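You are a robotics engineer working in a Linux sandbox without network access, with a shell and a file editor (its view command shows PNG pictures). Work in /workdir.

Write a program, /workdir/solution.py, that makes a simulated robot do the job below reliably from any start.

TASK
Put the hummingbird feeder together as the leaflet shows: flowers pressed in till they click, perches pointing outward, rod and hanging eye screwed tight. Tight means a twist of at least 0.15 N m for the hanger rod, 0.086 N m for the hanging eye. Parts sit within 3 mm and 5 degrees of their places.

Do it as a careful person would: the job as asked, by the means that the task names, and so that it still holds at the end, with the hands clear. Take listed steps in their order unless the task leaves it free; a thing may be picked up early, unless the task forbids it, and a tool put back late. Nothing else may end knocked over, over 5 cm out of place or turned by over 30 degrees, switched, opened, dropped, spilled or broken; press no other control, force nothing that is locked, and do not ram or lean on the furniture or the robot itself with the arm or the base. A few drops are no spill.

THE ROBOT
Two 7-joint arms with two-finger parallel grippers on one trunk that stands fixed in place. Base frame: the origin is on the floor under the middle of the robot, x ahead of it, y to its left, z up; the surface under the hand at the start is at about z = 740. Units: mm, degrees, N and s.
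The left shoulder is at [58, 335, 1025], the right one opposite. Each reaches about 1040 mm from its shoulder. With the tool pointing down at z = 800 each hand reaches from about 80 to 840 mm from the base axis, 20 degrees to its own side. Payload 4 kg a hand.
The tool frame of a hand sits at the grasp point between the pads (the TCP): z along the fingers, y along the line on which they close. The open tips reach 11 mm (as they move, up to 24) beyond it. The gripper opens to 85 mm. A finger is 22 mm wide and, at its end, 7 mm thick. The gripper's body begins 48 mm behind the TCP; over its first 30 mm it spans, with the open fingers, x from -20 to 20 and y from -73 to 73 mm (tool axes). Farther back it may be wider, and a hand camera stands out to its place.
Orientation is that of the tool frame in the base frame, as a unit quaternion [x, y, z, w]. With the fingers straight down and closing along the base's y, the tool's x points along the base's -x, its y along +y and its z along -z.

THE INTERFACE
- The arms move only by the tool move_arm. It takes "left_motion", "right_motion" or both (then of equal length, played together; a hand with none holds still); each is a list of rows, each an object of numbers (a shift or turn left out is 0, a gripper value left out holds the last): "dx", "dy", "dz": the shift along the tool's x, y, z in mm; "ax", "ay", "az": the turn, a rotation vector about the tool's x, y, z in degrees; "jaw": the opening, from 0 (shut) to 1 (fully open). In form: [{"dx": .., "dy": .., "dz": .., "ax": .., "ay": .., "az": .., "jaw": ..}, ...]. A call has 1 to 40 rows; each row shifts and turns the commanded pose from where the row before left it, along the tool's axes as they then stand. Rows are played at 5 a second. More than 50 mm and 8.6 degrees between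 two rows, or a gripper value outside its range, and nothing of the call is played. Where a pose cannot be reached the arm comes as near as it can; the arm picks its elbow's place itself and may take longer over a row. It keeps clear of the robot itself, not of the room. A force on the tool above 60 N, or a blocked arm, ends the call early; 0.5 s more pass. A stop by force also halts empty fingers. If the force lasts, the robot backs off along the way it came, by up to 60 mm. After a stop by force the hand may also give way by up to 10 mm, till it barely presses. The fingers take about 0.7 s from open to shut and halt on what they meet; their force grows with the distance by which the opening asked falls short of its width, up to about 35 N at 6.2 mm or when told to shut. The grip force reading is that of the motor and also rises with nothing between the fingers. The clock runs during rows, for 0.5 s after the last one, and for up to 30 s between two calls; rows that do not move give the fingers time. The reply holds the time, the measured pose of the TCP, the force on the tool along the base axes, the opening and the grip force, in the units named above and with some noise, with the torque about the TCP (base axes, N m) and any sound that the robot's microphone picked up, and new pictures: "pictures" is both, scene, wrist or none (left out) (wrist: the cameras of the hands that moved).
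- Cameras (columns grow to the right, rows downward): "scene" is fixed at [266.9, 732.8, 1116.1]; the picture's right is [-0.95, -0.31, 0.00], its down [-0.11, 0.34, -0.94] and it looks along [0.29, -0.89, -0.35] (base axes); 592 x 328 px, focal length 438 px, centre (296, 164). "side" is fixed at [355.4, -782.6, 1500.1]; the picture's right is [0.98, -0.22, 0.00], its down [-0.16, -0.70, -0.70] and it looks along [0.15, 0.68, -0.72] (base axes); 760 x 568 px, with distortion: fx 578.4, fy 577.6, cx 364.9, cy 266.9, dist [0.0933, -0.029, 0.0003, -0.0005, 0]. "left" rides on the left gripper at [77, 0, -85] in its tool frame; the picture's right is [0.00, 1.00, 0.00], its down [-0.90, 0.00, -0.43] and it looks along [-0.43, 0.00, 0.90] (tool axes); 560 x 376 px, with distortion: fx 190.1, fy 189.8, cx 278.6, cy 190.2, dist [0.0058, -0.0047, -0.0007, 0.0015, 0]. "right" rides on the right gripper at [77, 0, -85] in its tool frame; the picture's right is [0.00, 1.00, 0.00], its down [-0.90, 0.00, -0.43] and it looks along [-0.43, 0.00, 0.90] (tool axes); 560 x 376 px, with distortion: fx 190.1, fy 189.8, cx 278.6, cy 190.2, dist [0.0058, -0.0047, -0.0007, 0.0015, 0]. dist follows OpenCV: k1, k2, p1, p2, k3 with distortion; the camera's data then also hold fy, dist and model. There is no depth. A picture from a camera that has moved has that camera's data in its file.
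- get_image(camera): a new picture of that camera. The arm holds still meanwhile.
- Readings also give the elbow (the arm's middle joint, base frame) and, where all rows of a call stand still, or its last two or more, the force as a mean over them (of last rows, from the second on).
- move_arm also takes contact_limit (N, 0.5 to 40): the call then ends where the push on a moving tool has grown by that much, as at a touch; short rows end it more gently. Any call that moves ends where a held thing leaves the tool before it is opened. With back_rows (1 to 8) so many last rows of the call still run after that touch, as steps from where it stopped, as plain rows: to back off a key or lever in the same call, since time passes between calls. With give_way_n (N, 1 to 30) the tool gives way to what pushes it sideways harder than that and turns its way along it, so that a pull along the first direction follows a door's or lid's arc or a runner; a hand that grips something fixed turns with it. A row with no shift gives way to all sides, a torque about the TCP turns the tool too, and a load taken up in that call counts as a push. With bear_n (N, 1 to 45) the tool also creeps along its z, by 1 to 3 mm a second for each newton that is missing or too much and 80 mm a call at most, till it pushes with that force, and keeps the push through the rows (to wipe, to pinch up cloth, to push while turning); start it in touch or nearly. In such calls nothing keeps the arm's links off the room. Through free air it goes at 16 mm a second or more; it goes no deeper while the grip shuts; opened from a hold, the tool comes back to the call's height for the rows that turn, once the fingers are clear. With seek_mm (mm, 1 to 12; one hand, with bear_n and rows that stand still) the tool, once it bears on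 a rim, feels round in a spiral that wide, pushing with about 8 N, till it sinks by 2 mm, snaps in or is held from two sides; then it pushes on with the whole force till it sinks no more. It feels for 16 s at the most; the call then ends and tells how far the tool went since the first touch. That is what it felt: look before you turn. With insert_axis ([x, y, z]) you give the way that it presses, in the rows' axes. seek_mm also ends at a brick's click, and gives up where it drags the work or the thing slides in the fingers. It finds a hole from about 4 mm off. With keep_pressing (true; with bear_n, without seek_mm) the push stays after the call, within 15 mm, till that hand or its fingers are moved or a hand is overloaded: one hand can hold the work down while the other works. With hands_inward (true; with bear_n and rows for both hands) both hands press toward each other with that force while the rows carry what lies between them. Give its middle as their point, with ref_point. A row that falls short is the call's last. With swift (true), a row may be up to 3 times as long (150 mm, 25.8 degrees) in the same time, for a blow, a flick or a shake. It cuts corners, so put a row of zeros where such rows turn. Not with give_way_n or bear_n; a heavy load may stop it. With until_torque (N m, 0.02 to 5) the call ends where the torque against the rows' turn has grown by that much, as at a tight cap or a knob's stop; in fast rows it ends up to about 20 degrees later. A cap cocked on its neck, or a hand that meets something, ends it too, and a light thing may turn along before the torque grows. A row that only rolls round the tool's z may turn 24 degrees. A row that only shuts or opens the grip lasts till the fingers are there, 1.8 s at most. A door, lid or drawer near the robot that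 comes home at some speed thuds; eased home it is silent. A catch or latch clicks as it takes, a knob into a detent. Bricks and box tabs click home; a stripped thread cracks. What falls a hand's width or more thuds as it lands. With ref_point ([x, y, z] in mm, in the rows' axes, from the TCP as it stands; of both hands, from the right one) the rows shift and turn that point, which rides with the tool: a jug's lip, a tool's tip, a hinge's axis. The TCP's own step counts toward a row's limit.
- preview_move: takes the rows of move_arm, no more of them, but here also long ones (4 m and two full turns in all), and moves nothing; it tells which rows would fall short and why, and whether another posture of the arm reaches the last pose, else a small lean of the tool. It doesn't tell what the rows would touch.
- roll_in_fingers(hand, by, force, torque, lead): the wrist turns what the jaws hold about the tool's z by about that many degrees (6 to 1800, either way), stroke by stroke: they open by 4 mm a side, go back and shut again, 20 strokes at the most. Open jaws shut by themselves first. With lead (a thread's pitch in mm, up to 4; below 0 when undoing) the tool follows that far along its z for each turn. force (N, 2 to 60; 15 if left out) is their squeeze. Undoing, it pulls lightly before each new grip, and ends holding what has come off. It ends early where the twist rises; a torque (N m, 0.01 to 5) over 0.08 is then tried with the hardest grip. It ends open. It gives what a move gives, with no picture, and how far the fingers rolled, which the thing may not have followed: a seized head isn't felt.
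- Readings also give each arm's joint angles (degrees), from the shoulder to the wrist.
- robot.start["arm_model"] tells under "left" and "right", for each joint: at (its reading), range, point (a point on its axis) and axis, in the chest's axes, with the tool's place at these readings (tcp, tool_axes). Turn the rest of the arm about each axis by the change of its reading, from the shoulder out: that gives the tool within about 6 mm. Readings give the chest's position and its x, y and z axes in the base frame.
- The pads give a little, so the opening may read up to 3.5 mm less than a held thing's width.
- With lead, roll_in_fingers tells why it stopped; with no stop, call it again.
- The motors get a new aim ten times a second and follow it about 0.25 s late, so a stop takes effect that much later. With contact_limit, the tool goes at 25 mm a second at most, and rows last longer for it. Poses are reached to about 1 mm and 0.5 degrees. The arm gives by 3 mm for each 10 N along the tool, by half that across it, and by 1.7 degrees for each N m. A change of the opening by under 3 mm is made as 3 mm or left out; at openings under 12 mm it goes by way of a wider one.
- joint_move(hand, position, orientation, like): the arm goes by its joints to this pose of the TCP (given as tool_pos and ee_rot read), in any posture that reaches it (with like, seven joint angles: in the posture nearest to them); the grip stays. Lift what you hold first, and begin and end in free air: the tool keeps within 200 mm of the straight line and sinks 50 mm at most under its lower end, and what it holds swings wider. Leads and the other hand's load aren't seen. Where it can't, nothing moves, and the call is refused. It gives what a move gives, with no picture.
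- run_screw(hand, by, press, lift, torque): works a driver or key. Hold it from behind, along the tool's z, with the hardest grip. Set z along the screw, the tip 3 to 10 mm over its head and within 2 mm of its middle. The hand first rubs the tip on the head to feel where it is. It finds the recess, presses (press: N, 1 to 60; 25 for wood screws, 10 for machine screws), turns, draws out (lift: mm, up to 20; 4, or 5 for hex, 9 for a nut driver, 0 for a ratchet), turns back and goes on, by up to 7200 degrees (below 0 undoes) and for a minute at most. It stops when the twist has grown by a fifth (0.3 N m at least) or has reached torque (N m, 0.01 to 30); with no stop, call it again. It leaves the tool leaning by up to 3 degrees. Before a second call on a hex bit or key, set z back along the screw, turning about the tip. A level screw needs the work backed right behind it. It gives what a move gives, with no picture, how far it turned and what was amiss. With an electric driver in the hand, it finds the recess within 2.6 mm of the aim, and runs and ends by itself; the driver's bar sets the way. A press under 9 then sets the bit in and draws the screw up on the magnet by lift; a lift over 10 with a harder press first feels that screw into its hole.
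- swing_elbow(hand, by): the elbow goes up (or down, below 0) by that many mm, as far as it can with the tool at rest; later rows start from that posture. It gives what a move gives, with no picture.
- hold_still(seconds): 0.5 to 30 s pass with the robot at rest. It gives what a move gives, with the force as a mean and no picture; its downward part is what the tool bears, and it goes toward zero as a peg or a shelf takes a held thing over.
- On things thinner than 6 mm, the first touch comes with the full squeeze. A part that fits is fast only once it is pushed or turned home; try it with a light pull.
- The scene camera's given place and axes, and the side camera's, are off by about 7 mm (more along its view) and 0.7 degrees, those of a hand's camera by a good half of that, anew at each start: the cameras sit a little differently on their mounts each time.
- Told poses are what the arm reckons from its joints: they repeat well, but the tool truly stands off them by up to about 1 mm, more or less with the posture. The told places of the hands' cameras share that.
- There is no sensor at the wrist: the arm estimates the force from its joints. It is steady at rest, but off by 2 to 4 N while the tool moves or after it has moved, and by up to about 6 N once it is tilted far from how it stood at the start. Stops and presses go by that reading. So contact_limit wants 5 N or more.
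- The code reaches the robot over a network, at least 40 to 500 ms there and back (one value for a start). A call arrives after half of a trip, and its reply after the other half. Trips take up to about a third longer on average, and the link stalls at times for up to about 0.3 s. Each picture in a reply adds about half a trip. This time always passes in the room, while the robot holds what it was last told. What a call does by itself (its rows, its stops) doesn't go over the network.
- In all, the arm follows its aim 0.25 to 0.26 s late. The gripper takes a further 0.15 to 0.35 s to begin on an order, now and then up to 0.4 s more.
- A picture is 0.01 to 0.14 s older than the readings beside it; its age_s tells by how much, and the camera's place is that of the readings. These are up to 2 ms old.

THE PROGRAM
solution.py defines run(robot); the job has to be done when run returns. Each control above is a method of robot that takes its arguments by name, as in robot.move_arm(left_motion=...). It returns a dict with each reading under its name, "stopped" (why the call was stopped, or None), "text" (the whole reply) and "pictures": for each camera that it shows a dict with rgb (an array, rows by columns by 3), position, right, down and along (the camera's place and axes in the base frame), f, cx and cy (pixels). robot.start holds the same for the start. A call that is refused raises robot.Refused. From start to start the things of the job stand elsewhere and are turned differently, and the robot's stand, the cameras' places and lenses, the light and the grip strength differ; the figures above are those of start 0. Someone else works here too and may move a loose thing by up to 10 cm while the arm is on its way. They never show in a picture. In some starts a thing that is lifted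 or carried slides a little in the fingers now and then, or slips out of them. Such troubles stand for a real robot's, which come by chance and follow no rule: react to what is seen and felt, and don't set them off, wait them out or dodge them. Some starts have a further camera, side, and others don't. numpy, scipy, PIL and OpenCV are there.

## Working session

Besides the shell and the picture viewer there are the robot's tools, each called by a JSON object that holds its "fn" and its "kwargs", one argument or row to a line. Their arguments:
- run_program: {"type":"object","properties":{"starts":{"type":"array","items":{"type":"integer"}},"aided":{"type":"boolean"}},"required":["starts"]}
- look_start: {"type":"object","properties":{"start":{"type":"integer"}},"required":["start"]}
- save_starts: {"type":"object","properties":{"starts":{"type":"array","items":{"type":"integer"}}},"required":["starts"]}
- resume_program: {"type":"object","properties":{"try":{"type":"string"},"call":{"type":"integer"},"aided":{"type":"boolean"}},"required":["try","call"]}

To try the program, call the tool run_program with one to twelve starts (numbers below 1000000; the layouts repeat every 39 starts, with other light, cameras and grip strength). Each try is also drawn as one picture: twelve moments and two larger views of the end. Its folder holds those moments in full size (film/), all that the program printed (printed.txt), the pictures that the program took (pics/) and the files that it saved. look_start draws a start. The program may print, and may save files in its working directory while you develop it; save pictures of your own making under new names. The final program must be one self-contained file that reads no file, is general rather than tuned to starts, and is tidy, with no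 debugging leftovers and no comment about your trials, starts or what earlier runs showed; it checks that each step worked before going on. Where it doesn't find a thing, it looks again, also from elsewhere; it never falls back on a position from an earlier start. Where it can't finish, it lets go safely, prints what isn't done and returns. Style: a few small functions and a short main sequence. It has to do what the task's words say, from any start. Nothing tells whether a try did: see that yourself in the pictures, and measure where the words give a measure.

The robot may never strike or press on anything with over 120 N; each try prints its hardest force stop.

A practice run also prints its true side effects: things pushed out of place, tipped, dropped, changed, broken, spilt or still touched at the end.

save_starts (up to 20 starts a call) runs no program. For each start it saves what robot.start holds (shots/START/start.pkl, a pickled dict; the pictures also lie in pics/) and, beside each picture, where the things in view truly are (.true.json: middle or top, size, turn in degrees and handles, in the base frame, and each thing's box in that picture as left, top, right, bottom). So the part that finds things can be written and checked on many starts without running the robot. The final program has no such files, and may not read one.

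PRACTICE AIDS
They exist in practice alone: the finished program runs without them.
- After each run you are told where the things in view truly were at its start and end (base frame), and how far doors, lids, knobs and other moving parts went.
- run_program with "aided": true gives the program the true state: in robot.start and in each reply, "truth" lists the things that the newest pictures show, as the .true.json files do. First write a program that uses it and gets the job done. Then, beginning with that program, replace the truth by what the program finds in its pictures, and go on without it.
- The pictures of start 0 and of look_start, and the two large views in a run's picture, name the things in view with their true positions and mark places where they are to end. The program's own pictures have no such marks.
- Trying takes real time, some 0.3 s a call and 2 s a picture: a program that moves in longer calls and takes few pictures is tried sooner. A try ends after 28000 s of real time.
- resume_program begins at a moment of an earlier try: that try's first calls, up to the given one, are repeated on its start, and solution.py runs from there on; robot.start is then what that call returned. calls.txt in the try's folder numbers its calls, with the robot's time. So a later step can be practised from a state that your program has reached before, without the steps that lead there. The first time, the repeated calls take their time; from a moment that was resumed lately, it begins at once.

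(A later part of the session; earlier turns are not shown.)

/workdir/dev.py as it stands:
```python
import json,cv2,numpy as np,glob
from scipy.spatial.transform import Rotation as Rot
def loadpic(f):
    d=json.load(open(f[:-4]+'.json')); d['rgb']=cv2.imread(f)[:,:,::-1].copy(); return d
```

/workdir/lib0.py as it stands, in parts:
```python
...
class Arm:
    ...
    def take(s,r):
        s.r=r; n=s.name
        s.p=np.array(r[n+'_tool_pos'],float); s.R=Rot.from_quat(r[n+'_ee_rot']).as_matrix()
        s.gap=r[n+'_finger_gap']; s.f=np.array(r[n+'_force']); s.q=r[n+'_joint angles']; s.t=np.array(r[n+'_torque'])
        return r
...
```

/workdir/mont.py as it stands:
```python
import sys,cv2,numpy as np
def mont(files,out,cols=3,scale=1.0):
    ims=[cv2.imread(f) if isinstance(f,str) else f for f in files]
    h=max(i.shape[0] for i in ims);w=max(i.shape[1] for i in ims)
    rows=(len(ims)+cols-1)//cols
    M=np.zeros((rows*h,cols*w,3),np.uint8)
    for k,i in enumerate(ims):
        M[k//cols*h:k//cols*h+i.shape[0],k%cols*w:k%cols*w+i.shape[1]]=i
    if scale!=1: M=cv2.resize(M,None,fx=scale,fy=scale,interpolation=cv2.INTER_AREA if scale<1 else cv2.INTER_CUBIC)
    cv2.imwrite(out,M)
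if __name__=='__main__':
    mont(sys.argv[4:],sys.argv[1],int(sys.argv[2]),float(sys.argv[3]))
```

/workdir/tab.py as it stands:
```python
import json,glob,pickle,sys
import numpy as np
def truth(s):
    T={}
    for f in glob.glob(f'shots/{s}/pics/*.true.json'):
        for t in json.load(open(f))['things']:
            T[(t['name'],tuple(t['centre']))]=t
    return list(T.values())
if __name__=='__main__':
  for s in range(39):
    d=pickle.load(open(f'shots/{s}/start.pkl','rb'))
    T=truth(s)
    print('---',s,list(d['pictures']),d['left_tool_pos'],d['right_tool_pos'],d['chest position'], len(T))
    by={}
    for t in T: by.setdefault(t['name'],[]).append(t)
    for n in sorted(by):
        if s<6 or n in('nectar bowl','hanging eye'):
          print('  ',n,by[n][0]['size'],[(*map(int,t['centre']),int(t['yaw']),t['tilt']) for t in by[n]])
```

View /workdir/v/a.png

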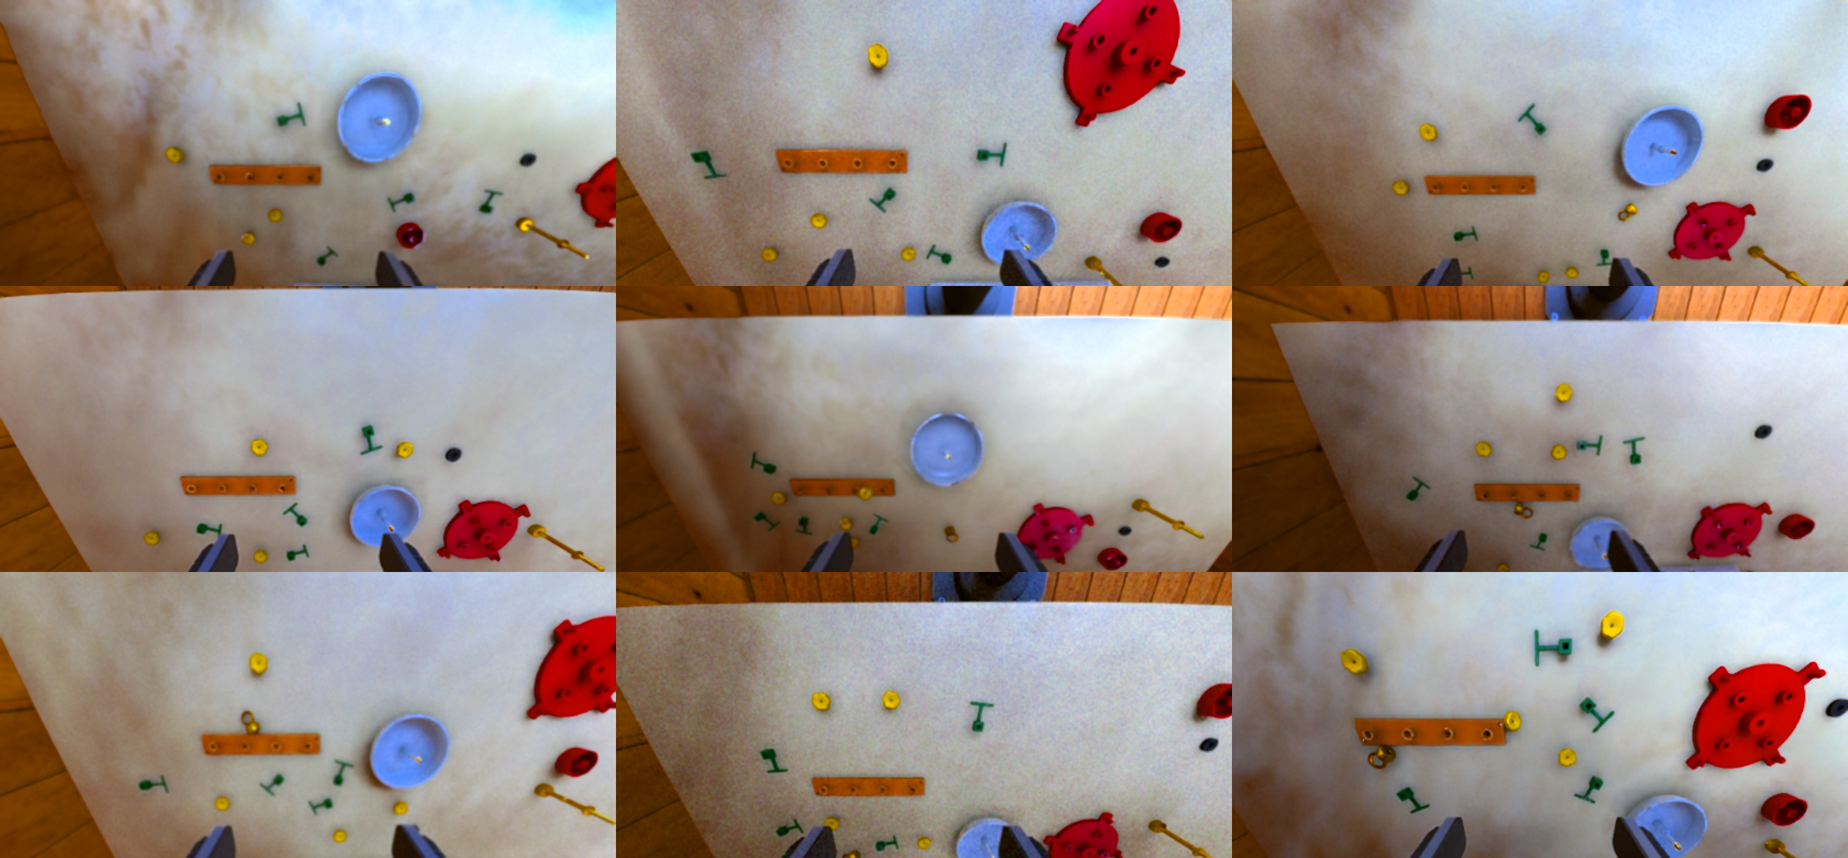

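```bash
cd /workdir; cat > core.py <<'E'
from collections import namedtuple

import cv2
import numpy as np
from scipy import ndimage
from scipy.spatial.transform import Rotation

TABLE = 740.0
UP = np.array([0.0, 0.0, 1.0])
norm = np.linalg.norm


# ---------------------------------------------------------------- geometry

def rot(axis, degrees):
    """Rotation matrix about 'x', 'y', 'z' or a unit vector."""
    if isinstance(axis, str):
        axis = np.eye(3)['xyz'.index(axis)]
    return cv2.Rodrigues(np.radians(degrees) * np.asarray(axis, float))[0]


def pose(place=(0, 0, 0), axes=np.eye(3)):
    frame = np.eye(4)
    frame[:3, :3], frame[:3, 3] = axes, place
    return frame


def apply(frame, points):
    return np.asarray(points, float) @ frame[:3, :3].T + frame[:3, 3]


def inverse(frame):
    return pose(-frame[:3, :3].T @ frame[:3, 3], frame[:3, :3].T)


def shifted(frame, shift):
    return pose(frame[:3, 3] + shift, frame[:3, :3])


def twist(six):
    """The pose for a shift (mm) and a rotation vector (degrees)."""
    return pose(six[:3], cv2.Rodrigues(np.radians(np.asarray(six[3:], float)))[0])


def untwist(frame):
    return np.r_[frame[:3, 3], Rotation.from_matrix(frame[:3, :3]).as_rotvec(degrees=True)]


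def heading(vector):
    return np.degrees(np.arctan2(vector[1], vector[0]))


def tilt(frame):
    return np.degrees(np.arccos(np.clip(frame[2, 2], -1, 1)))


def lathe(*profile, at=(0, 0), sides=32):
    """Points of a convex body of revolution, given as (radius, height) pairs."""
    a = np.arange(sides) * 2 * np.pi / sides
    return np.concatenate([np.c_[at[0] + r * np.cos(a), at[1] + r * np.sin(a), np.full(sides, z)]
                           for r, z in profile])


def box(xs, ys, zs):
    return np.array([[x, y, z] for x in xs for y in ys for z in zs], float)


def fourfold(*pieces):
    return [piece @ rot('z', 90 * k).T for k in range(4) for piece in pieces]


def torus(radius, thick, height, sides=16):
    """An upright ring in the x-z plane, as convex pieces."""
    section = lathe((thick, 0), at=(radius, 0), sides=8)
    cuts = [section @ rot('y', 360 * k / sides).T + [0, 0, height] for k in range(sides + 1)]
    return [np.r_[a, b] for a, b in zip(cuts, cuts[1:])]


# ---------------------------------------------------------------- the parts

Part = namedtuple('Part', 'colour pieces')
PARTS = {
    'bowl': Part('white', [lathe((50, 0), (66, 11), (69.5, 24), (69.6, 37), sides=64)]),
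    'stud': Part('brass', [lathe((2.7, 64), (2.7, 75), (2, 76), sides=12)]),
    'cover': Part('red', [lathe((75.3, 0.5), (75.3, 10.8), sides=72), lathe((16, 11), (16, 29))]
                  + fourfold(box((60, 97.9), (-9.5, 9.5), (6.1, 10.8)),
                             box((83.2, 89.8), (-3.3, 3.3), (11, 26)),
                             lathe((9, 11), (9, 22), at=(47, 0), sides=12))),
    'flower': Part('yellow', [lathe((2.8, 0), (3.8, 3), (3.8, 12), sides=12),
                              lathe((12.3, 11), (12.7, 19), (12, 19.8))]),
    'perch': Part('green', [box((-8, 8), (-8, 8), (0, 16)), box((8, 37), (-2.75, 2.75), (0.5, 5)),
                            lathe((1.3, -20.8), (2.65, -18.6), (2.65, 18.6), (1.3, 20.8), sides=10)
                            @ rot('x', 90).T + [37.5, 0, 2.65]]),
    'washer': Part('black', [lathe((12.4, 0), (12.9, 0.5), (12.9, 7.5), (12.4, 8))]),
    'rod': Part('brass', [lathe((11.4, 0), (12.4, 1), (12.4, 14.2), (11.4, 15.2)),
                          lathe((3.7, 15), (3.7, 87), sides=12), lathe((8.7, 87), (8.7, 90)),
                          lathe((2.7, 90), (2.7, 128.5), sides=12)]),
    'moat': Part('red', [lathe((24.2, 0), (26.9, 2.8), (26.9, 25.5), (26.2, 26.2), sides=48),
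                         lathe((7, 26), (7, 30), sides=12)]),
    'eye': Part('brass', [lathe((10.7, 0), (11.7, 1), (11.7, 12.6), (11.2, 13.2)),
                          lathe((8, 13), (5, 16), sides=12)] + torus(11.9, 2.1, 27.4)),
}

# Per colour: hue range, least saturation, and the mix of R, G and B that falls across its outline.
Colour = namedtuple('Colour', 'hues saturation mix')
COLOURS = {
    'red': Colour((-40, 12), 0.22, (1, -1, 0)),
    'wood': Colour((16, 31), 0.27, (1, 0, -1)),
    'brass': Colour((32, 62), 0.30, (0, 1, -1)),
    'yellow': Colour((38, 66), 0.38, (0, 1, -1)),
    'green': Colour((75, 195), 0.10, (-1, 0, 0)),
    'white': Colour((200, 260), 0.09, (-0.7, 0, 1)),
    'black': Colour((-60, 300), 0.0, (-1, 0, 0)),
}


def tip_reach(gap):
    """How far the finger tips stand beyond the TCP at an opening."""
    return np.sqrt(57.15 ** 2 - (gap / 2 - 5.5) ** 2) - 32.5


def gripper_pieces(gap):
    """The gripper as convex pieces in the tool frame."""
    tip, y = tip_reach(gap), gap / 2
    finger = [np.r_[box((-11, 11), (y, y + 7.5), (tip - 38, tip)), box((-8, 8), (y + 13,), (tip - 38, tip - 25))],
              np.r_[box((-14, 14), (y + 1, y + 28), (tip - 55, tip - 38))],
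              np.r_[box((-20, 20), (y, y + 14), (tip - 50, tip - 40)), box((-20, 20), (5, 20), (-90, -75))],
              np.r_[box((-14, 14), (y + 18, y + 31), (tip - 55, tip - 42)),
                    box((-14, 14), (y / 1.6 + 28, y / 1.6 + 47), (-95, -80))]]
    return finger + [piece * [1, -1, 1] for piece in finger] + [
        box((-20, 20), (-40, 40), (-70, -48)), lathe((40, -68), (40, -75), sides=16)]


# ---------------------------------------------------------------- pictures

CAMERA = pose((77, 0, -85), rot('y', -25.4) @ rot('z', 90))


class View:
    """An undistorted picture of a hand camera, in which the table is neutral grey."""

    def __init__(self, picture, mount, gap):
        self.focal = np.array([picture['f'], picture.get('fy', picture['f'])])
        self.centre = np.array([picture['cx'], picture['cy']])
        lens = np.array([[self.focal[0], 0, self.centre[0]], [0, self.focal[1], self.centre[1]], [0, 0, 1]])
        self.shape = picture['rgb'].shape[:2]
        maps = cv2.initUndistortRectifyMap(lens, np.array(picture.get('dist', [0.0] * 5), float), None, lens,
                                           self.shape[::-1], cv2.CV_32FC1)
        rgb = cv2.remap(np.float32(picture['rgb']), *maps, cv2.INTER_CUBIC, borderMode=cv2.BORDER_REPLICATE)
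        axes = Rotation.from_matrix(np.array([picture[k] for k in ('right', 'down', 'along')]).T).as_matrix()
        self.told = pose(picture['position'], axes)
        self.mount_at(mount)
        tool = self.told @ inverse(CAMERA)
        hidden = self.paint([self.project(apply(tool, piece)) for piece in gripper_pieces(gap)])
        self.free = cv2.dilate(hidden, np.ones((5, 5), np.uint8), borderValue=1) == 0
        seen = rgb[self.free][::7]
        plain = (seen.min(1) > 0.62 * seen.max(1)) & (seen.max(1) > 60) & (seen[:, 2] < 0.95 * seen[:, 0])
        self.rgb = cv2.GaussianBlur(rgb / np.median(seen[plain] if plain.sum() > 50 else seen, 0), (0, 0), 0.6)
        self.cache = {}

    def mount_at(self, mount):
        self.frame = self.told @ mount
        self.back = inverse(self.frame)

    def project(self, points):
        local = apply(self.back, points)
        return local[..., :2] / np.maximum(local[..., 2:], 8.0) * self.focal + self.centre

    def cast(self, pixels, height):
        """Where the rays through pixels meet the level plane at a height."""
        flat = (np.asarray(pixels, float) - self.centre) / self.focal
        ray = np.concatenate([flat, np.ones_like(flat[..., :1])], -1) @ self.frame[:3, :3].T
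        return self.frame[:3, 3] + ray * (height - self.frame[2, 3]) / np.minimum(ray[..., 2:], -0.02)

    def paint(self, outlines, fine=1, corner=(0, 0), shape=None):
        """A mask of the convex hulls of sets of pixels."""
        mask = np.zeros(np.multiply(self.shape if shape is None else shape, fine), np.uint8)
        for pixels in outlines:
            scaled = np.clip((pixels - corner + 0.5) * fine - 0.5, -2e3 * fine, 2e3 * fine)
            cv2.fillConvexPoly(mask, cv2.convexHull(np.int32(np.round(scaled * 8))), 1, shift=3)
        return mask

    def mask(self, colour):
        if colour not in self.cache:
            hue, saturation, value = cv2.split(cv2.cvtColor(np.maximum(self.rgb, 1e-3), cv2.COLOR_RGB2HSV))
            (low, high), least, _ = COLOURS[colour]
            mask = ((hue - low) % 360 <= high - low) & (saturation >= least)
            if colour in ('green', 'black'):
                shade = value / cv2.blur(cv2.morphologyEx(value, cv2.MORPH_CLOSE, np.ones((71, 71))), (9, 9))
                green = (self.rgb[..., 1] > 1.15 * self.rgb[..., 0]) & (self.rgb[..., 1] > self.rgb[..., 2])
                mask &= shade < 0.85 if colour == 'green' else (shade < 0.5) & (saturation < 0.35) & ~green
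            self.cache[colour] = np.uint8(mask & (value > (0.55 if colour == 'white' else 0.04)))
        return self.cache[colour]

    def layers(self, colour):
        """The colour's contrast channel and its softened mask."""
        if (colour, 'layers') not in self.cache:
            self.cache[colour, 'layers'] = (self.rgb @ np.float32(COLOURS[colour].mix),
                                            cv2.GaussianBlur(np.float32(self.mask(colour)), (0, 0), 1.0))
        return self.cache[colour, 'layers']


def outline(view, pieces, frame):
    """Points of a body's visible outline (in its own frame), their pixels and outward normals."""
    drawn = [view.project(apply(frame, piece)) for piece in pieces]
    points, normals = [], []
    for piece, pixels in zip(pieces, drawn):
        hull = cv2.convexHull(np.float32(pixels), returnPoints=False)[:, 0]
        sides = pixels[np.roll(hull, -1)] - pixels[hull]
        length = norm(sides, axis=1) + 1e-9
        along = np.arange(0.75, min(length.sum(), 3000), 1.5)
        k = np.searchsorted(np.cumsum(length), along)
        share = (1 - (np.cumsum(length)[k] - along) / length[k])[:, None]
        points.append(piece[hull[k]] * (1 - share) + piece[np.roll(hull, -1)[k]] * share)
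        normals.append(sides[k][:, ::-1] * [1, -1] / length[k, None])
    points, normals = np.concatenate(points), np.concatenate(normals)
    pixels = view.project(apply(frame, points))
    keep = ((pixels > 5) & (pixels < np.array(view.shape[::-1]) - 6)).all(1)
    keep[keep] = view.free[tuple(np.int32(pixels[keep].round()).T[::-1])]
    if keep.any():
        corner = np.floor(pixels[keep].min(0)) - 4
        body = view.paint(drawn, 3, corner, np.int32(pixels[keep].max(0) - corner + 5)[::-1])
        for out in (0.9, 2.2):
            probe = np.int32((pixels[keep] + out * normals[keep] - corner + 0.5) * 3)
            keep[keep] = body[probe[:, 1], probe[:, 0]] == 0
    return points[keep], pixels[keep], normals[keep]


def find_edges(view, colour, pixels, normals, span):
    """How far along the normals the colour's edge lies, and whether there is one."""
    contrast, inside = view.layers(colour)
    steps = np.arange(-span - 2, span + 2.01, 0.5)
    where = np.float32(pixels[:, None] + steps[:, None] * normals[:, None])
    profile = cv2.remap(contrast, where, None, cv2.INTER_CUBIC, borderMode=cv2.BORDER_REPLICATE)
    member = cv2.remap(inside, where, None, cv2.INTER_LINEAR)
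    fall = profile[:, 2:-4] - profile[:, 4:-2]
    rank = fall[:, 1:] * np.clip(member[:, 1:-6] - 0.6 * member[:, 7:], 0, 1) / (1 + (steps[4:-3] / span) ** 2)
    k, rows = rank[:, :-1].argmax(1) + 1, np.arange(len(pixels))
    fall = np.pad(fall, ((0, 0), (1, 1)), 'edge')
    k = k + 1
    k = np.clip(k + np.argmax([fall[rows, k + d] for d in (-1, 0, 1)], 0) - 1, 1, fall.shape[1] - 2)
    before, peak, after = (fall[rows, k + d] for d in (-1, 0, 1))
    nudge = np.clip(0.5 * (before - after) / np.minimum(before - 2 * peak + after, -1e-6), -1, 1)
    return steps[k + 2] + 0.5 * nudge, rank.max(1) > 0.008


def fit(sightings, place, spread, spans=(6, 4, 2.5, 1.5, 1.5)):
    """Move models onto their outlines. `sightings` are (view, part) pairs, and `place(x, k)` gives
    the pose in sighting k for the parameters x, which are expected within `spread` of zero.
    Returns x and, for each sighting, the share of the outline that lies on an edge."""
    spread = np.maximum(np.asarray(spread, float), 1e-6)
    x, support = np.zeros(len(spread)), [0.0] * len(sightings)
    for span in spans:
        slopes, misses = [np.zeros((0, len(x)))], [np.zeros(0)]
        for k, (view, part) in enumerate(sightings):
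            points, pixels, normals = outline(view, part.pieces, place(x, k))
            if len(points) < 6:
                continue
            miss, seen = find_edges(view, part.colour, pixels, normals, span)
            support[k] = np.mean(seen & (abs(miss) < 1.3))
            slope = [((view.project(apply(place(x + 0.01 * unit, k), points)) - pixels) * normals).sum(1) / 0.01
                     for unit in np.eye(len(x))]
            slopes.append(np.transpose(slope)[seen])
            misses.append(miss[seen])
        slope, miss, step = np.concatenate(slopes), np.concatenate(misses), np.zeros(len(x))
        for _ in range(4):
            weighted = slope.T / (1 + ((miss - slope @ step) / (0.45 * span)) ** 2)
            step = np.linalg.solve(weighted @ slope + np.diag(spread ** -2.0), weighted @ miss - x / spread ** 2)
        x = x + step
    return x, support


def refine(views, part, frame, spread, axes=np.eye(3), **options):
    """Fit one part's pose; `spread` is its freedom along and about `axes` (mm, degrees)."""
    pivot = pose(apply(frame, np.concatenate(part.pieces).mean(0) * [0, 0, 1]), axes)
    rest = inverse(pivot) @ frame
    x, support = fit([(view, part) for view in views], lambda x, k: pivot @ twist(x) @ rest, spread, **options)
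    return pivot @ twist(x) @ rest, min(support)


# ---------------------------------------------------------------- the arms

DOWN = np.diag([-1.0, 1.0, -1.0])


class Hand:
    def __init__(self, robot, name):
        self.robot, self.name = robot, name
        self.side = 1 if name == 'left' else -1
        self.shoulder = np.add(robot.start['chest position'], robot.start['arm_model'][name]['point'][1])
        self.mount = np.eye(4)
        self.read(robot.start)

    def read(self, reply):
        self.reply = reply
        self.tool = pose(reply[self.name + '_tool_pos'], Rotation.from_quat(reply[self.name + '_ee_rot']).as_matrix())
        self.gap = reply[self.name + '_finger_gap']
        self.force = np.array(reply[self.name + '_force'])
        return reply

    def view(self):
        return View(self.reply['pictures'][self.name], self.mount, self.gap)

    def bearing(self, place):
        return heading(np.asarray(place)[:2] - self.shoulder[:2])

    def split(self, frame):
        """A tool pose as place, lean (a rotation vector) and yaw within the wrist's range."""
        axis = np.cross(-UP, frame[:3, 2])
        lean = axis / max(norm(axis), 1e-9) * np.degrees(np.arccos(np.clip(-frame[2, 2], -1, 1)))
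        yaw = heading(-(twist(np.r_[0, 0, 0, lean])[:3, :3].T @ frame[:3, 0]))
        middle = self.bearing(frame[:3, 3]) + self.side * 155
        return np.r_[frame[:3, 3], lean[:2], middle + (yaw - middle + 180) % 360 - 180]

    def rows(self, way, step, turn):
        """Rows that lead the tool through the poses of `way`."""
        rows, last, start = [], self.tool, self.split(self.tool)
        for goal in map(self.split, way):
            change = goal - start
            count = int(max(norm(change[:3]) / step, (norm(change[3:5]) + abs(change[5])) / turn)) + 1
            for k in range(1, count + 1):
                s = start + change * k / count
                frame = twist(np.r_[s[:5], 0]) @ pose(axes=rot('z', s[5]) @ DOWN)
                rows.append(dict(zip(('dx', 'dy', 'dz', 'ax', 'ay', 'az'), untwist(inverse(last) @ frame).tolist())))
                last = frame
            start = goal
        return rows

    def play(self, rows, look=False, **options):
        for k in range(0, len(rows), 40):
            if look and k + 40 >= len(rows):
                options['pictures'] = 'wrist'
            if self.read(self.robot.move_arm(**{self.name + '_motion': rows[k:k + 40]}, **options))['stopped']:
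                break
        return self.reply

    def go(self, *way, gap=None, step=48, turn=8.4, **options):
        rows = self.rows(way, step, turn)
        if gap is not None:
            rows[0]['jaw'] = gap / 85
        if step > 50 or turn > 8.6:
            options['swift'] = True
        return self.play(rows, **options)

    def jaws(self, gap, **options):
        return self.play([{'jaw': gap / 85}], **options)
E
python3 - <<'E'
import sys; sys.path.insert(0,'/workdir')
from tab import *
for t in truth(16): print(t['name'],t['centre'],t['yaw'])
from core import *
print(CAMERA.round(3))
E
cat > t5.py <<'E'
from core import *
from dev import loadpic
from mont import mont
import time
def pic(n): return loadpic('runs/005_start2/pics/%03d_left.png'%n)
def draw(v,items,crop=True,size=600):
    P=[outline(v,PARTS[k].pieces,T)[1] for k,T in items]; A=np.concatenate(P) if P else np.zeros((0,2))
    x0,y0,x1,y1=0,0,560,376
    if crop and len(A): x0,y0=np.maximum(A.min(0).astype(int)-12,0); x1,y1=A.max(0).astype(int)+12
    im=np.clip(np.maximum(v.rgb[...,::-1],0)**.8*170,0,255).astype('u1'); im[...,0][~v.free]+=50; im=im[y0:y1,x0:x1]
    s=min(8,size/max(im.shape[:2])); im=cv2.resize(im,None,fx=s,fy=s,interpolation=cv2.INTER_CUBIC)
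    for u in A: cv2.circle(im,tuple(np.round((u-[x0,y0]+.5)*s-.5).astype(int)),1 if s>3 else 0,(255,255,0),-1)
    return im
if __name__=='__main__':
    np.set_printoptions(precision=2,suppress=True)
    for ns in [(4,7,10,12,16,19),(4,7,10),(4,10),(7,16),(4,10,16)]:
        t=time.time()
        V=[View(pic(n),np.eye(4),85) for n in ns]
        T=pose((489,252,740),rot('z',29))
        def place(x,k): return V[k].frame@inverse(V[k].told@twist(x[:6]))@T@twist(np.r_[x[6:8],0,0,0,x[8]])
        x,s=fit([(v,PARTS['cover']) for v in V],place,[8,8,8,1,1,1,20,20,10],(14,10,6,4,2.5,1.5,1.5))
        print(ns,x,np.array(s),time.time()-t)
        if len(ns)==6: M=twist(x[:6])
    ims=[]
    for k,n,T in [('moat',31,pose((564,515,740))),('washer',23,pose((496,420,740))),('perch',60,pose((512,0,740),rot('z',166))),('flower',74,pose((464,-96,740))),('rod',43,pose((720,235,740))),('bowl',49,pose((633,68,740))),('stud',49,pose((633,68,740))),('eye',83,pose((570,-90,752),rot('z',-164)@rot('x',90)))]:
        t=time.time(); v=View(pic(n),M,85); T1,s=refine([v],PARTS[k],T,[9,9,0,0,0,9]); T2,s2=refine([v],PARTS[k],T,[9,9,9,0,0,9]); print(k,T1[:3,3],heading(T1[:,0]),s,T2[:3,3],s2,time.time()-t); ims.append(draw(v,[(k,T1)],size=400))
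    ims.append(draw(v,[],False,480)); mont(ims,'v/a.png',3)
E
python3 t5.py
```

```text
nectar bowl [535.0, 10.0, 778.0] 89.0
feeder cover [516.0, 220.0, 754.0] -125.0
green perch [406.0, -87.0, 748.0] 60.0
green perch [817.0, -292.0, 748.0] -97.0
green perch [278.0, -233.0, 748.0] 68.0
green perch [575.0, -189.0, 748.0] 86.0
sealing washer [675.0, 93.0, 744.0] 92.0
ant moat [569.0, 418.0, 755.0] 63.0
feeder flower [729.0, -196.0, 750.0] 146.0
feeder flower [632.0, -197.0, 750.0] -145.0
feeder flower [361.0, -408.0, 750.0] 51.0
feeder flower [595.0, -330.0, 750.0] 130.0
hanger rod [760.0, 343.0, 804.0] -78.0
hanging eye [699.0, -104.0, 752.0] -36.0
feeder leaflet [888.0, 9.0, 873.0] -91.0
[[  0.     -0.903  -0.429  77.   ]
 [  1.      0.      0.      0.   ]
 [  0.     -0.429   0.903 -85.   ]
 [  0.      0.      0.      1.   ]]
(4, 7, 10, 12, 16, 19) [ 0.75 -0.26 -6.71 -0.2   0.19  0.16  0.33 -0.37  0.19] [0.99 1.   1.   1.   1.   1.  ] 0.37389516830444336
(4, 7, 10) [ 0.18 -0.03 -6.69 -0.12  0.53 -1.02  0.41 -0.43  1.41] [1. 1. 1.] 0.18246674537658691
(4, 10) [ 1.69 -0.08 -6.69 -0.14 -0.01 -0.04  0.11 -0.28  0.26] [1. 1.] 0.11178064346313477
(7, 16) [ 1.64  0.23 -6.67 -0.01  0.06 -0.1   0.56  0.03  0.41] [1. 1.] 0.11672186851501465
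(4, 10, 16) [ 1.43 -0.06 -6.69 -0.15  0.08 -0.28  0.17 -0.29  0.52] [1. 1. 1.] 0.2030019760131836
moat [565.51 514.72 740.  ] -2.9995901974250803 0.9819277108433735 [565.45 514.72 740.16] 0.9939759036144579 0.047299861907958984
washer [497.04 419.84 740.  ] 1.3035442559076171 1.0 [497.16 419.85 739.72] 1.0 0.04538846015930176
perch [512.08  -0.38 740.  ] 165.63245167708916 0.9947368421052631 [512.15  -0.38 739.75] 0.9894736842105263 0.0493772029876709
flower [464.9  -96.14 740.  ] 1.311300857602212 0.925 [465.41 -96.08 738.98] 0.8860759493670886 0.040830373764038086
rod [720.91 235.14 740.  ] -2.2388579985553383 0.9878048780487805 [721.19 234.64 739.33] 0.9959183673469387 0.045072078704833984
bowl [634.64  68.48 740.  ] -0.6459765053673233 1.0 [634.59  68.49 739.19] 1.0 0.05340290069580078
stud [634.36  68.09 740.  ] -0.4865615376836589 1.0 [635.28  68.09 737.82] 1.0 0.04202914237976074
eye [570.78 -90.02 752.  ] -163.37791517117407 0.9788359788359788 [570.97 -90.03 751.43] 0.9789473684210527 0.05675864219665527
```

View /workdir/v/a.png

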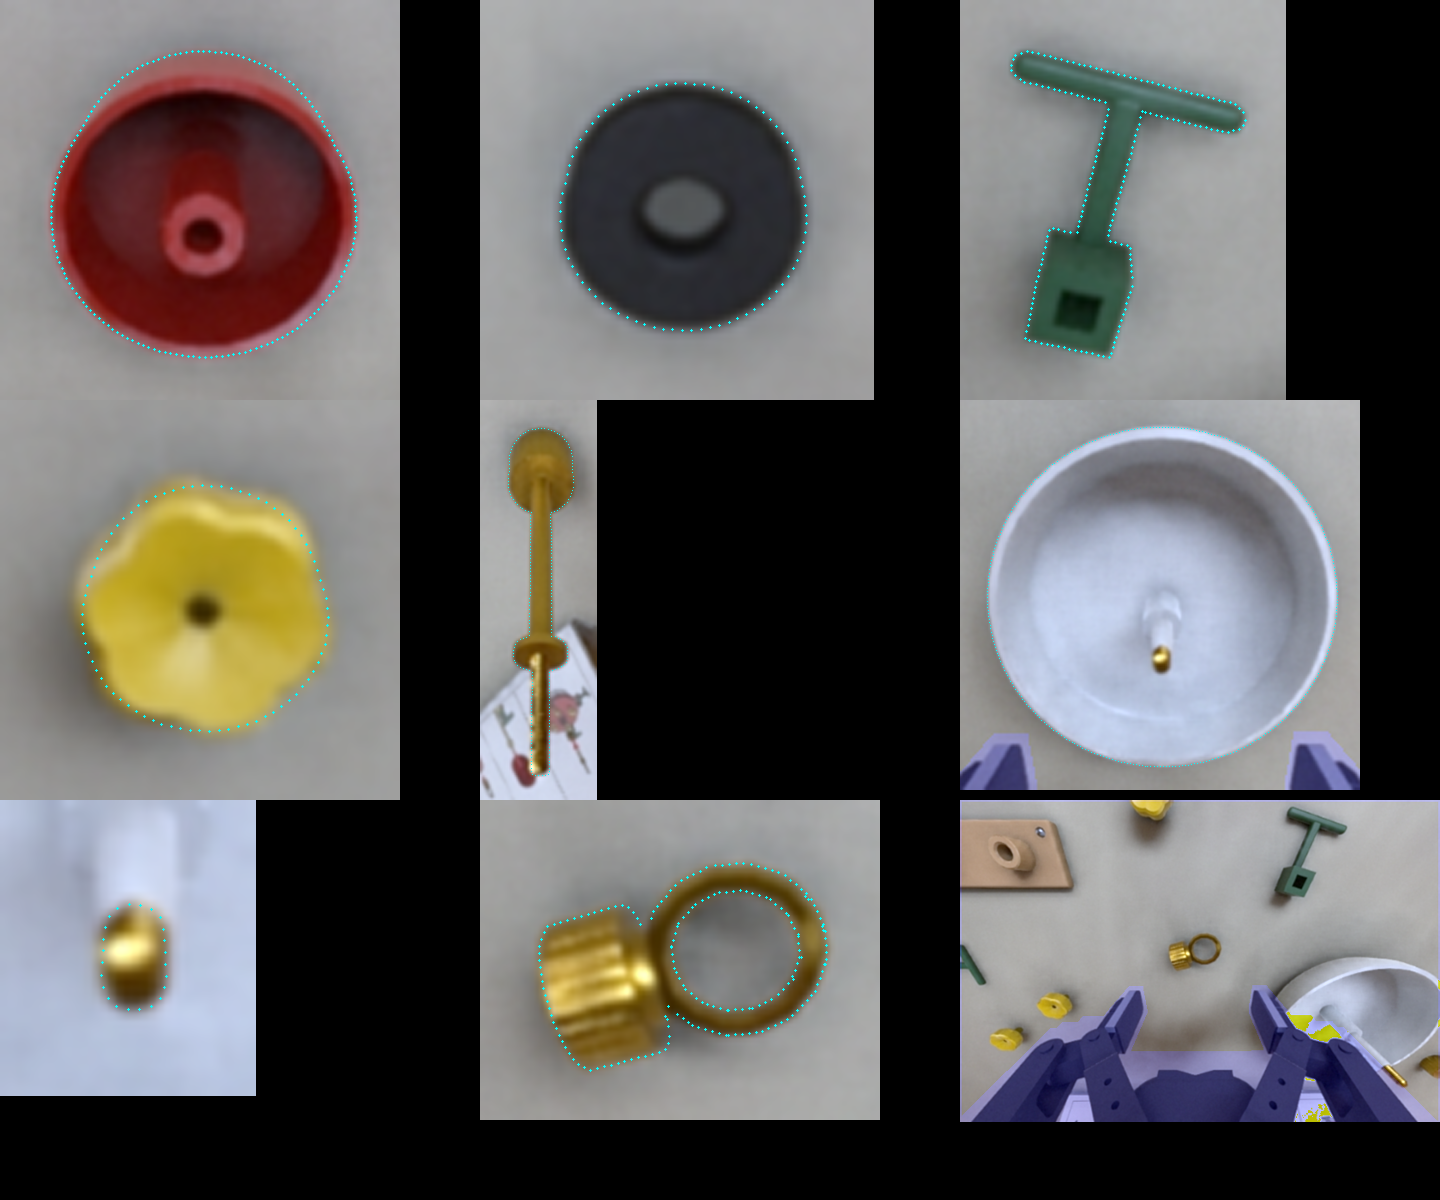

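```bash
cd /workdir; cat > exlib.py <<'E'
np.set_printoptions(precision=2,suppress=True,linewidth=150)
def dn(p,yaw=0): return pose(p,rot('z',yaw)@DOWN)
def say(h,tag,goal=None):
    r=h.reply; extra={k:v for k,v in r.items() if not k.startswith(('left','right','chest','pictures','text','truth','clock','arm_model')) and v}
    print(f"[{r['clock']}] {h.name[0]} {tag}: p={h.tool[:3,3]}",'' if goal is None else f"err={untwist(inverse(goal)@h.tool)}",f"gap={h.gap} F={h.force} T={r[h.name+'_torque']} gf={r[h.name+'_grip_force']}",extra or '')
def other(h): return [l for l in h.reply['text'].split('\n') if not l.startswith(('left_','right_','chest','clock'))]
def settle(h,goal,tol=.25,n=4,**kw):
    for k in range(n):
        e=untwist(inverse(goal)@h.tool)
        if norm(e[:2])<tol and abs(e[2])<2*tol and norm(e[3:])<.4: break
        h.go(goal,**kw); say(h,'settle',goal)
def at_height(h,z): return pose((*h.tool[:2,3],max(z,h.tool[2,3])),h.tool[:3,:3])
def travel(h,goal,z=900,**kw):
    up=pose((*goal[:2,3],max(z,goal[2,3])),goal[:3,:3])
    h.go(at_height(h,z),up,goal,**kw)
def calibrate(h,kind,T,top):
    V=[]; b=h.bearing(T[:3,3])
    for psi,back,side,z in((20,45,0,45),(110,0,30,85),(200,45,0,45),(110,70,-30,45)):
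        yaw=b+h.side*psi; g=dn(T[:3,3]+rot('z',yaw)@[back,side,0]+[0,0,top+z],yaw)
        if not V: travel(h,g,930,look=True)
        else: h.go(g,look=True,step=48,turn=20)
        say(h,'cal',g); V.append(h.view())
    def place(x,k): return V[k].frame@inverse(V[k].told@twist(x[:6]))@T@twist(np.r_[x[6:8],0,0,0,x[8]])
    x,s=fit([(v,PARTS[kind]) for v in V],place,[8,8,8,1,1,1,20,20,10],(14,10,6,4,2.5,1.5,1.5))
    h.mount=twist(x[:6]); print('MOUNT',h.name,repr(x),s)
    return T@twist(np.r_[x[6:8],0,0,0,x[8]])
def pick(h,kind,T,yaw,tipz,width,top,squeeze=0):
    """T rough; yaw absolute, or relative to the part for a perch"""
    y=lambda T: yaw+(heading(T[:,0]) if kind=='perch' else 0)
    g=dn(T[:3,3]+rot('z',y(T))@[40,0,0]+[0,0,top+45],y(T))
    travel(h,g,max(880,g[2,3]),gap=width+16,look=True); say(h,'look',g)
    T,s=refine([h.view()],PARTS[kind],T,[9,9,0,0,0,9]); print(' fit',kind,T[:3,3],heading(T[:,0]),s)
    g=dn(T[:3,3]+[0,0,tipz+tip_reach(width)],y(T))
    h.go(shifted(g,[0,0,top-tipz+12]),g); say(h,'down',g); settle(h,g,.4)
    G=h.tool; h.jaws(squeeze); say(h,'shut',g)
    hold=inverse(G)@T; hold[1,3]=0
    h.go(shifted(g,[0,0,15]),look=True); say(h,'lift')
    H,s=refine([h.view()],PARTS[kind],h.tool@hold,[3,1,3,1,3,3],h.tool[:3,:3]); print(' inhand',untwist(inverse(h.tool@hold)@H),s)
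    return hold
def insert(h,kind,hold,seat,depth,press,z=900,target=None):
    g=seat@inverse(hold)
    hv=shifted(g,[0,0,depth+18]); travel(h,hv,z,look=True); say(h,'hover',hv); v=h.view()
    H,s=refine([v],PARTS[kind],h.tool@hold,[3,1,3,1,3,3],h.tool[:3,:3]); print(' inhand',untwist(inverse(h.tool@hold)@H),s)
    if target:
        T,s=refine([v],PARTS[target[0]],target[1],[5,5,0,0,0,3]); print(' target',T[:3,3],heading(T[:,0]),s)
        g=T@inverse(target[1])@g
    hv=shifted(g,[0,0,depth+3]); h.go(hv); say(h,'near',hv); settle(h,hv)
    h.go(shifted(g,[0,0,-3]),contact_limit=6); say(h,'descend',g); print(other(h))
    if h.tool[2,3]-g[2,3]>min(4,depth/2):
        h.play([{}]*3,bear_n=press,seek_mm=4); say(h,'seek',g); print(other(h))
    else:
        h.play([{}]*6,bear_n=press); say(h,'press',g); print(other(h))
    return g
def release(h,width,rise=50):
    h.jaws(width+10); say(h,'open'); h.go(shifted(h.tool,[0,0,rise]),look=True); say(h,'up')
    for t in h.reply.get('truth',[]): 
        if norm(np.array(t['centre'][:2])-h.tool[:2,3])<130: print('   ',t['name'],t['centre'],t['yaw'],t['tilt'])
E
cat > ex3.py <<'E'
def run(robot):
    L,R=Hand(robot,'left'),Hand(robot,'right')
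    g=dn((500,400,1000),30); L.go(g); say(L,'go',g)
    for k in range(2): L.play([{}]); say(L,'zero',g)
    for k in range(3): L.go(g); say(L,'again',g)
    for k in range(2): L.play([{'dx':.3}]); say(L,'step',g)
    r=robot.preview_move(right_motion=[{'dx':-480,'dz':200},{'az':-100}]); print({k:v for k,v in r.items()})
    r=robot.preview_move(right_motion=[{'dx':-48,'dz':20},{'az':100}]); print({k:v for k,v in r.items()})
    B=calibrate(R,'bowl',pose((535,10,740)),76)
    hold=pick(R,'bowl',B,-10,41,7,76)
    B=shifted(B,[0,-62,0]); g=B@inverse(hold)
    R.go(shifted(g,[0,0,15])); R.go(shifted(g,[0,0,-3]),contact_limit=6); say(R,'set',g); release(R,10,60)
    R.go(dn((400,-380,950),-10))
    B=calibrate(L,'bowl',B,76)
    hold=pick(L,'cover',pose((516,220,740),rot('z',-80)),0,13,32,29)
    C=pose(B[:3,3]+[0,0,30],rot('z',-80)); g=insert(L,'cover',hold,C,40,12,900,('bowl',B)); release(L,32,70)
    C,s=refine([L.view()],PARTS['cover'],C,[5,5,5,0,0,5]); print('COVER',repr(C),s)
    travel(L,dn((400,380,950),20))
    hold=pick(R,'flower',pose((595,-330,740)),-10,8,26,20)
    seat=pose(apply(C,(47,0,11)),rot('z',0)); insert(R,'flower',hold,seat,11,25,860,('cover',C)); release(R,26)
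    hold=pick(R,'perch',pose((576,-205,740),rot('z',86)),180,3,16,16)
    seat=C@pose((86.5,0,11)); insert(R,'perch',hold,seat,15,15,860,('cover',C)); release(R,16)
E
cat core.py exlib.py ex3.py > solution.py
```

```text
(no output)
```

{"fn": "run_program", "kwargs": {
  "starts": [16],
  "aided": true
}}

```text
start 16: the program ran to its end; ended at 120 s after 83 calls; force stops 0; side effects: none; picture: runs/006_start16/film.png
truly, at the start (base frame, mm): nectar bowl middle [535.0, 10.0, 778.0], turned 89.0 degrees; feeder cover middle [516.0, 220.0, 754.0], turned -125.0 degrees; green perch middle [406.0, -87.0, 748.0], turned 60.0 degrees; green perch middle [817.0, -292.0, 748.0], turned -97.0 degrees; green perch middle [278.0, -233.0, 748.0], turned 68.0 degrees; green perch middle [575.0, -189.0, 748.0], turned 86.0 degrees; sealing washer middle [675.0, 93.0, 744.0], turned 92.0 degrees; ant moat middle [569.0, 418.0, 755.0], turned 63.0 degrees; feeder flower middle [729.0, -196.0, 750.0], turned 146.0 degrees; feeder flower middle [632.0, -197.0, 750.0], turned -145.0 degrees; feeder flower middle [361.0, -408.0, 750.0], turned 51.0 degrees; feeder flower middle [595.0, -330.0, 750.0], turned 130.0 degrees; hanger rod middle [760.0, 343.0, 804.0], turned -78.0 degrees; hanging eye middle [699.0, -104.0, 752.0], turned -36.0 degrees; feeder leaflet middle [888.0, 9.0, 873.0], turned -91.0 degrees
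truly, at the end (base frame, mm): nectar bowl middle [536.0, -51.0, 778.0], turned 92.0 degrees; feeder cover middle [537.0, -51.0, 783.0], turned -122.0 degrees; green perch middle [406.0, -87.0, 748.0], turned 60.0 degrees; green perch middle [817.0, -292.0, 748.0], turned -97.0 degrees; green perch middle [278.0, -233.0, 748.0], turned 68.0 degrees; green perch middle [560.0, -151.0, 788.0], turned -77.0 degrees; sealing washer middle [675.0, 93.0, 744.0], turned 92.0 degrees; ant moat middle [569.0, 418.0, 755.0], turned 63.0 degrees; feeder flower middle [729.0, -196.0, 750.0], turned 146.0 degrees; feeder flower middle [632.0, -197.0, 750.0], turned -145.0 degrees; feeder flower middle [361.0, -408.0, 750.0], turned 51.0 degrees; feeder flower middle [547.0, -97.0, 792.0], turned 131.0 degrees; hanger rod middle [760.0, 343.0, 804.0], turned -78.0 degrees; hanging eye middle [699.0, -104.0, 752.0], turned -36.0 degrees; feeder leaflet middle [888.0, 9.0, 873.0], turned -91.0 degrees
  -0.23  0.25 -0.27] gap=32.0 F=[0.9 1.2 0.7] T=[-0.15, 0.09, 0.12] gf=0.1 
[101.4] r settle: p=[ 573.6 -204.6  766.9] err=[ 0.43  0.07  0.7   0.32 -0.18  0.3 ] gap=32.0 F=[0.7 0.6 0.7] T=[-0.14, 0.06, -0.02] gf=0.1 
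[102.2] r settle: p=[ 573.5 -205.4  768.3] err=[-0.37  0.04 -0.7  -0.08  0.08 -0.19] gap=32.0 F=[0.3 1.3 0.1] T=[-0.23, -0.02, -0.05] gf=0.0 
[103.6] r shut: p=[ 573.6 -205.   768.4] err=[ 0.03  0.11 -0.8  -0.08  0.08 -0.19] gap=16.0 F=[0.3 1.2 0.2] T=[-0.19, 0.06, -0.05] gf=27.6 
[104.4] r lift: p=[ 573.3 -205.   782.3]  gap=16.0 F=[ 0.6  0.4 -0.5] T=[0.06, 0.04, -0.08] gf=27.9 
 inhand [-0.44  0.62 -0.05  0.21  1.16 -0.37] 0.9545454545454546
[109.7] r hover: p=[ 553.7 -135.4  840.4] err=[-0.22  0.27  0.84  0.31  0.02 -0.1 ] gap=16.0 F=[0.1 0.7 1.1] T=[0.06, 0.07, 0.16] gf=27.7 
 inhand [-0.85  0.63 -0.15  0.15  1.63 -0.24] 0.9942857142857143
 target [539.6  -52.07 768.94] -79.75962655922093 0.9454545454545454
[110.6] r near: p=[ 555.  -136.7  826.2] err=[-0.1  -0.07  0.04 -0.27  0.21  0.29] gap=16.0 F=[0.5 0.2 1.6] T=[-0.01, 0.14, 0.29] gf=28.0 
[111.4] r settle: p=[ 554.8 -137.3  826.1] err=[ 0.45  0.23  0.14  0.31  0.02 -0.12] gap=16.0 F=[0.4 0.3 1.3] T=[-0.15, 0.22, 0.15] gf=28.3 
[112.2] r settle: p=[ 555.4 -136.2  826.5] err=[-0.52 -0.55 -0.26 -0.32 -0.2  -0.12] gap=16.0 F=[ 0.1 -0.7  0. ] T=[0.06, -0.07, 0.0] gf=27.8 
[113.0] r settle: p=[ 554.6 -136.4  826.8] err=[-0.47  0.27 -0.56  0.31  0.02  0.29] gap=16.0 F=[1.2 0.3 1. ] T=[-0.1, 0.32, 0.01] gf=27.4 
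[113.8] r settle: p=[ 555.5 -137.7  825.7] err=[ 0.97 -0.38  0.54 -0.11  0.22 -0.03] gap=16.0 F=[0.5 0.7 1.7] T=[-0.18, 0.07, 0.07] gf=28.4 
[115.2] r descend: p=[ 554.8 -137.3  807.7] err=[ 0.45  0.23  0.54  0.11 -0.41 -0.12] gap=16.0 F=[-0.5 -0.7  5.9] T=[-0.04, 0.13, 0.23] gf=27.5 
["right joints allow a turn about the tool's z of: [120.0, -320.0]"]
[117.0] r press: p=[ 557.  -140.   804.5] err=[ 3.5  -1.45  3.75  0.43 -0.38  0.04] gap=16.0 F=[-0.5 -5.  13.8] T=[-0.12, 0.26, 0.31] gf=28.1 
["right joints allow a turn about the tool's z of: [120.0, -320.0]"]
[119.2] r open: p=[ 557.2 -139.7  805.3]  gap=26.4 F=[0.4 1.  0.9] T=[-0.06, -0.07, 0.16] gf=0.1 
[120.3] r up: p=[ 554.8 -136.6  847.4]  gap=26.4 F=[1.3 1.  1.1] T=[-0.15, 0.36, -0.11] gf=0.1 
    nectar bowl [536.0, -51.0, 778.0] 92.0 0
    feeder cover [537.0, -51.0, 783.0] -122.0 0
    green perch [560.0, -151.0, 788.0] -77.0 0
    feeder flower [632.0, -197.0, 750.0] -145.0 0
    feeder flower [547.0, -97.0, 792.0] 131.0 0
```

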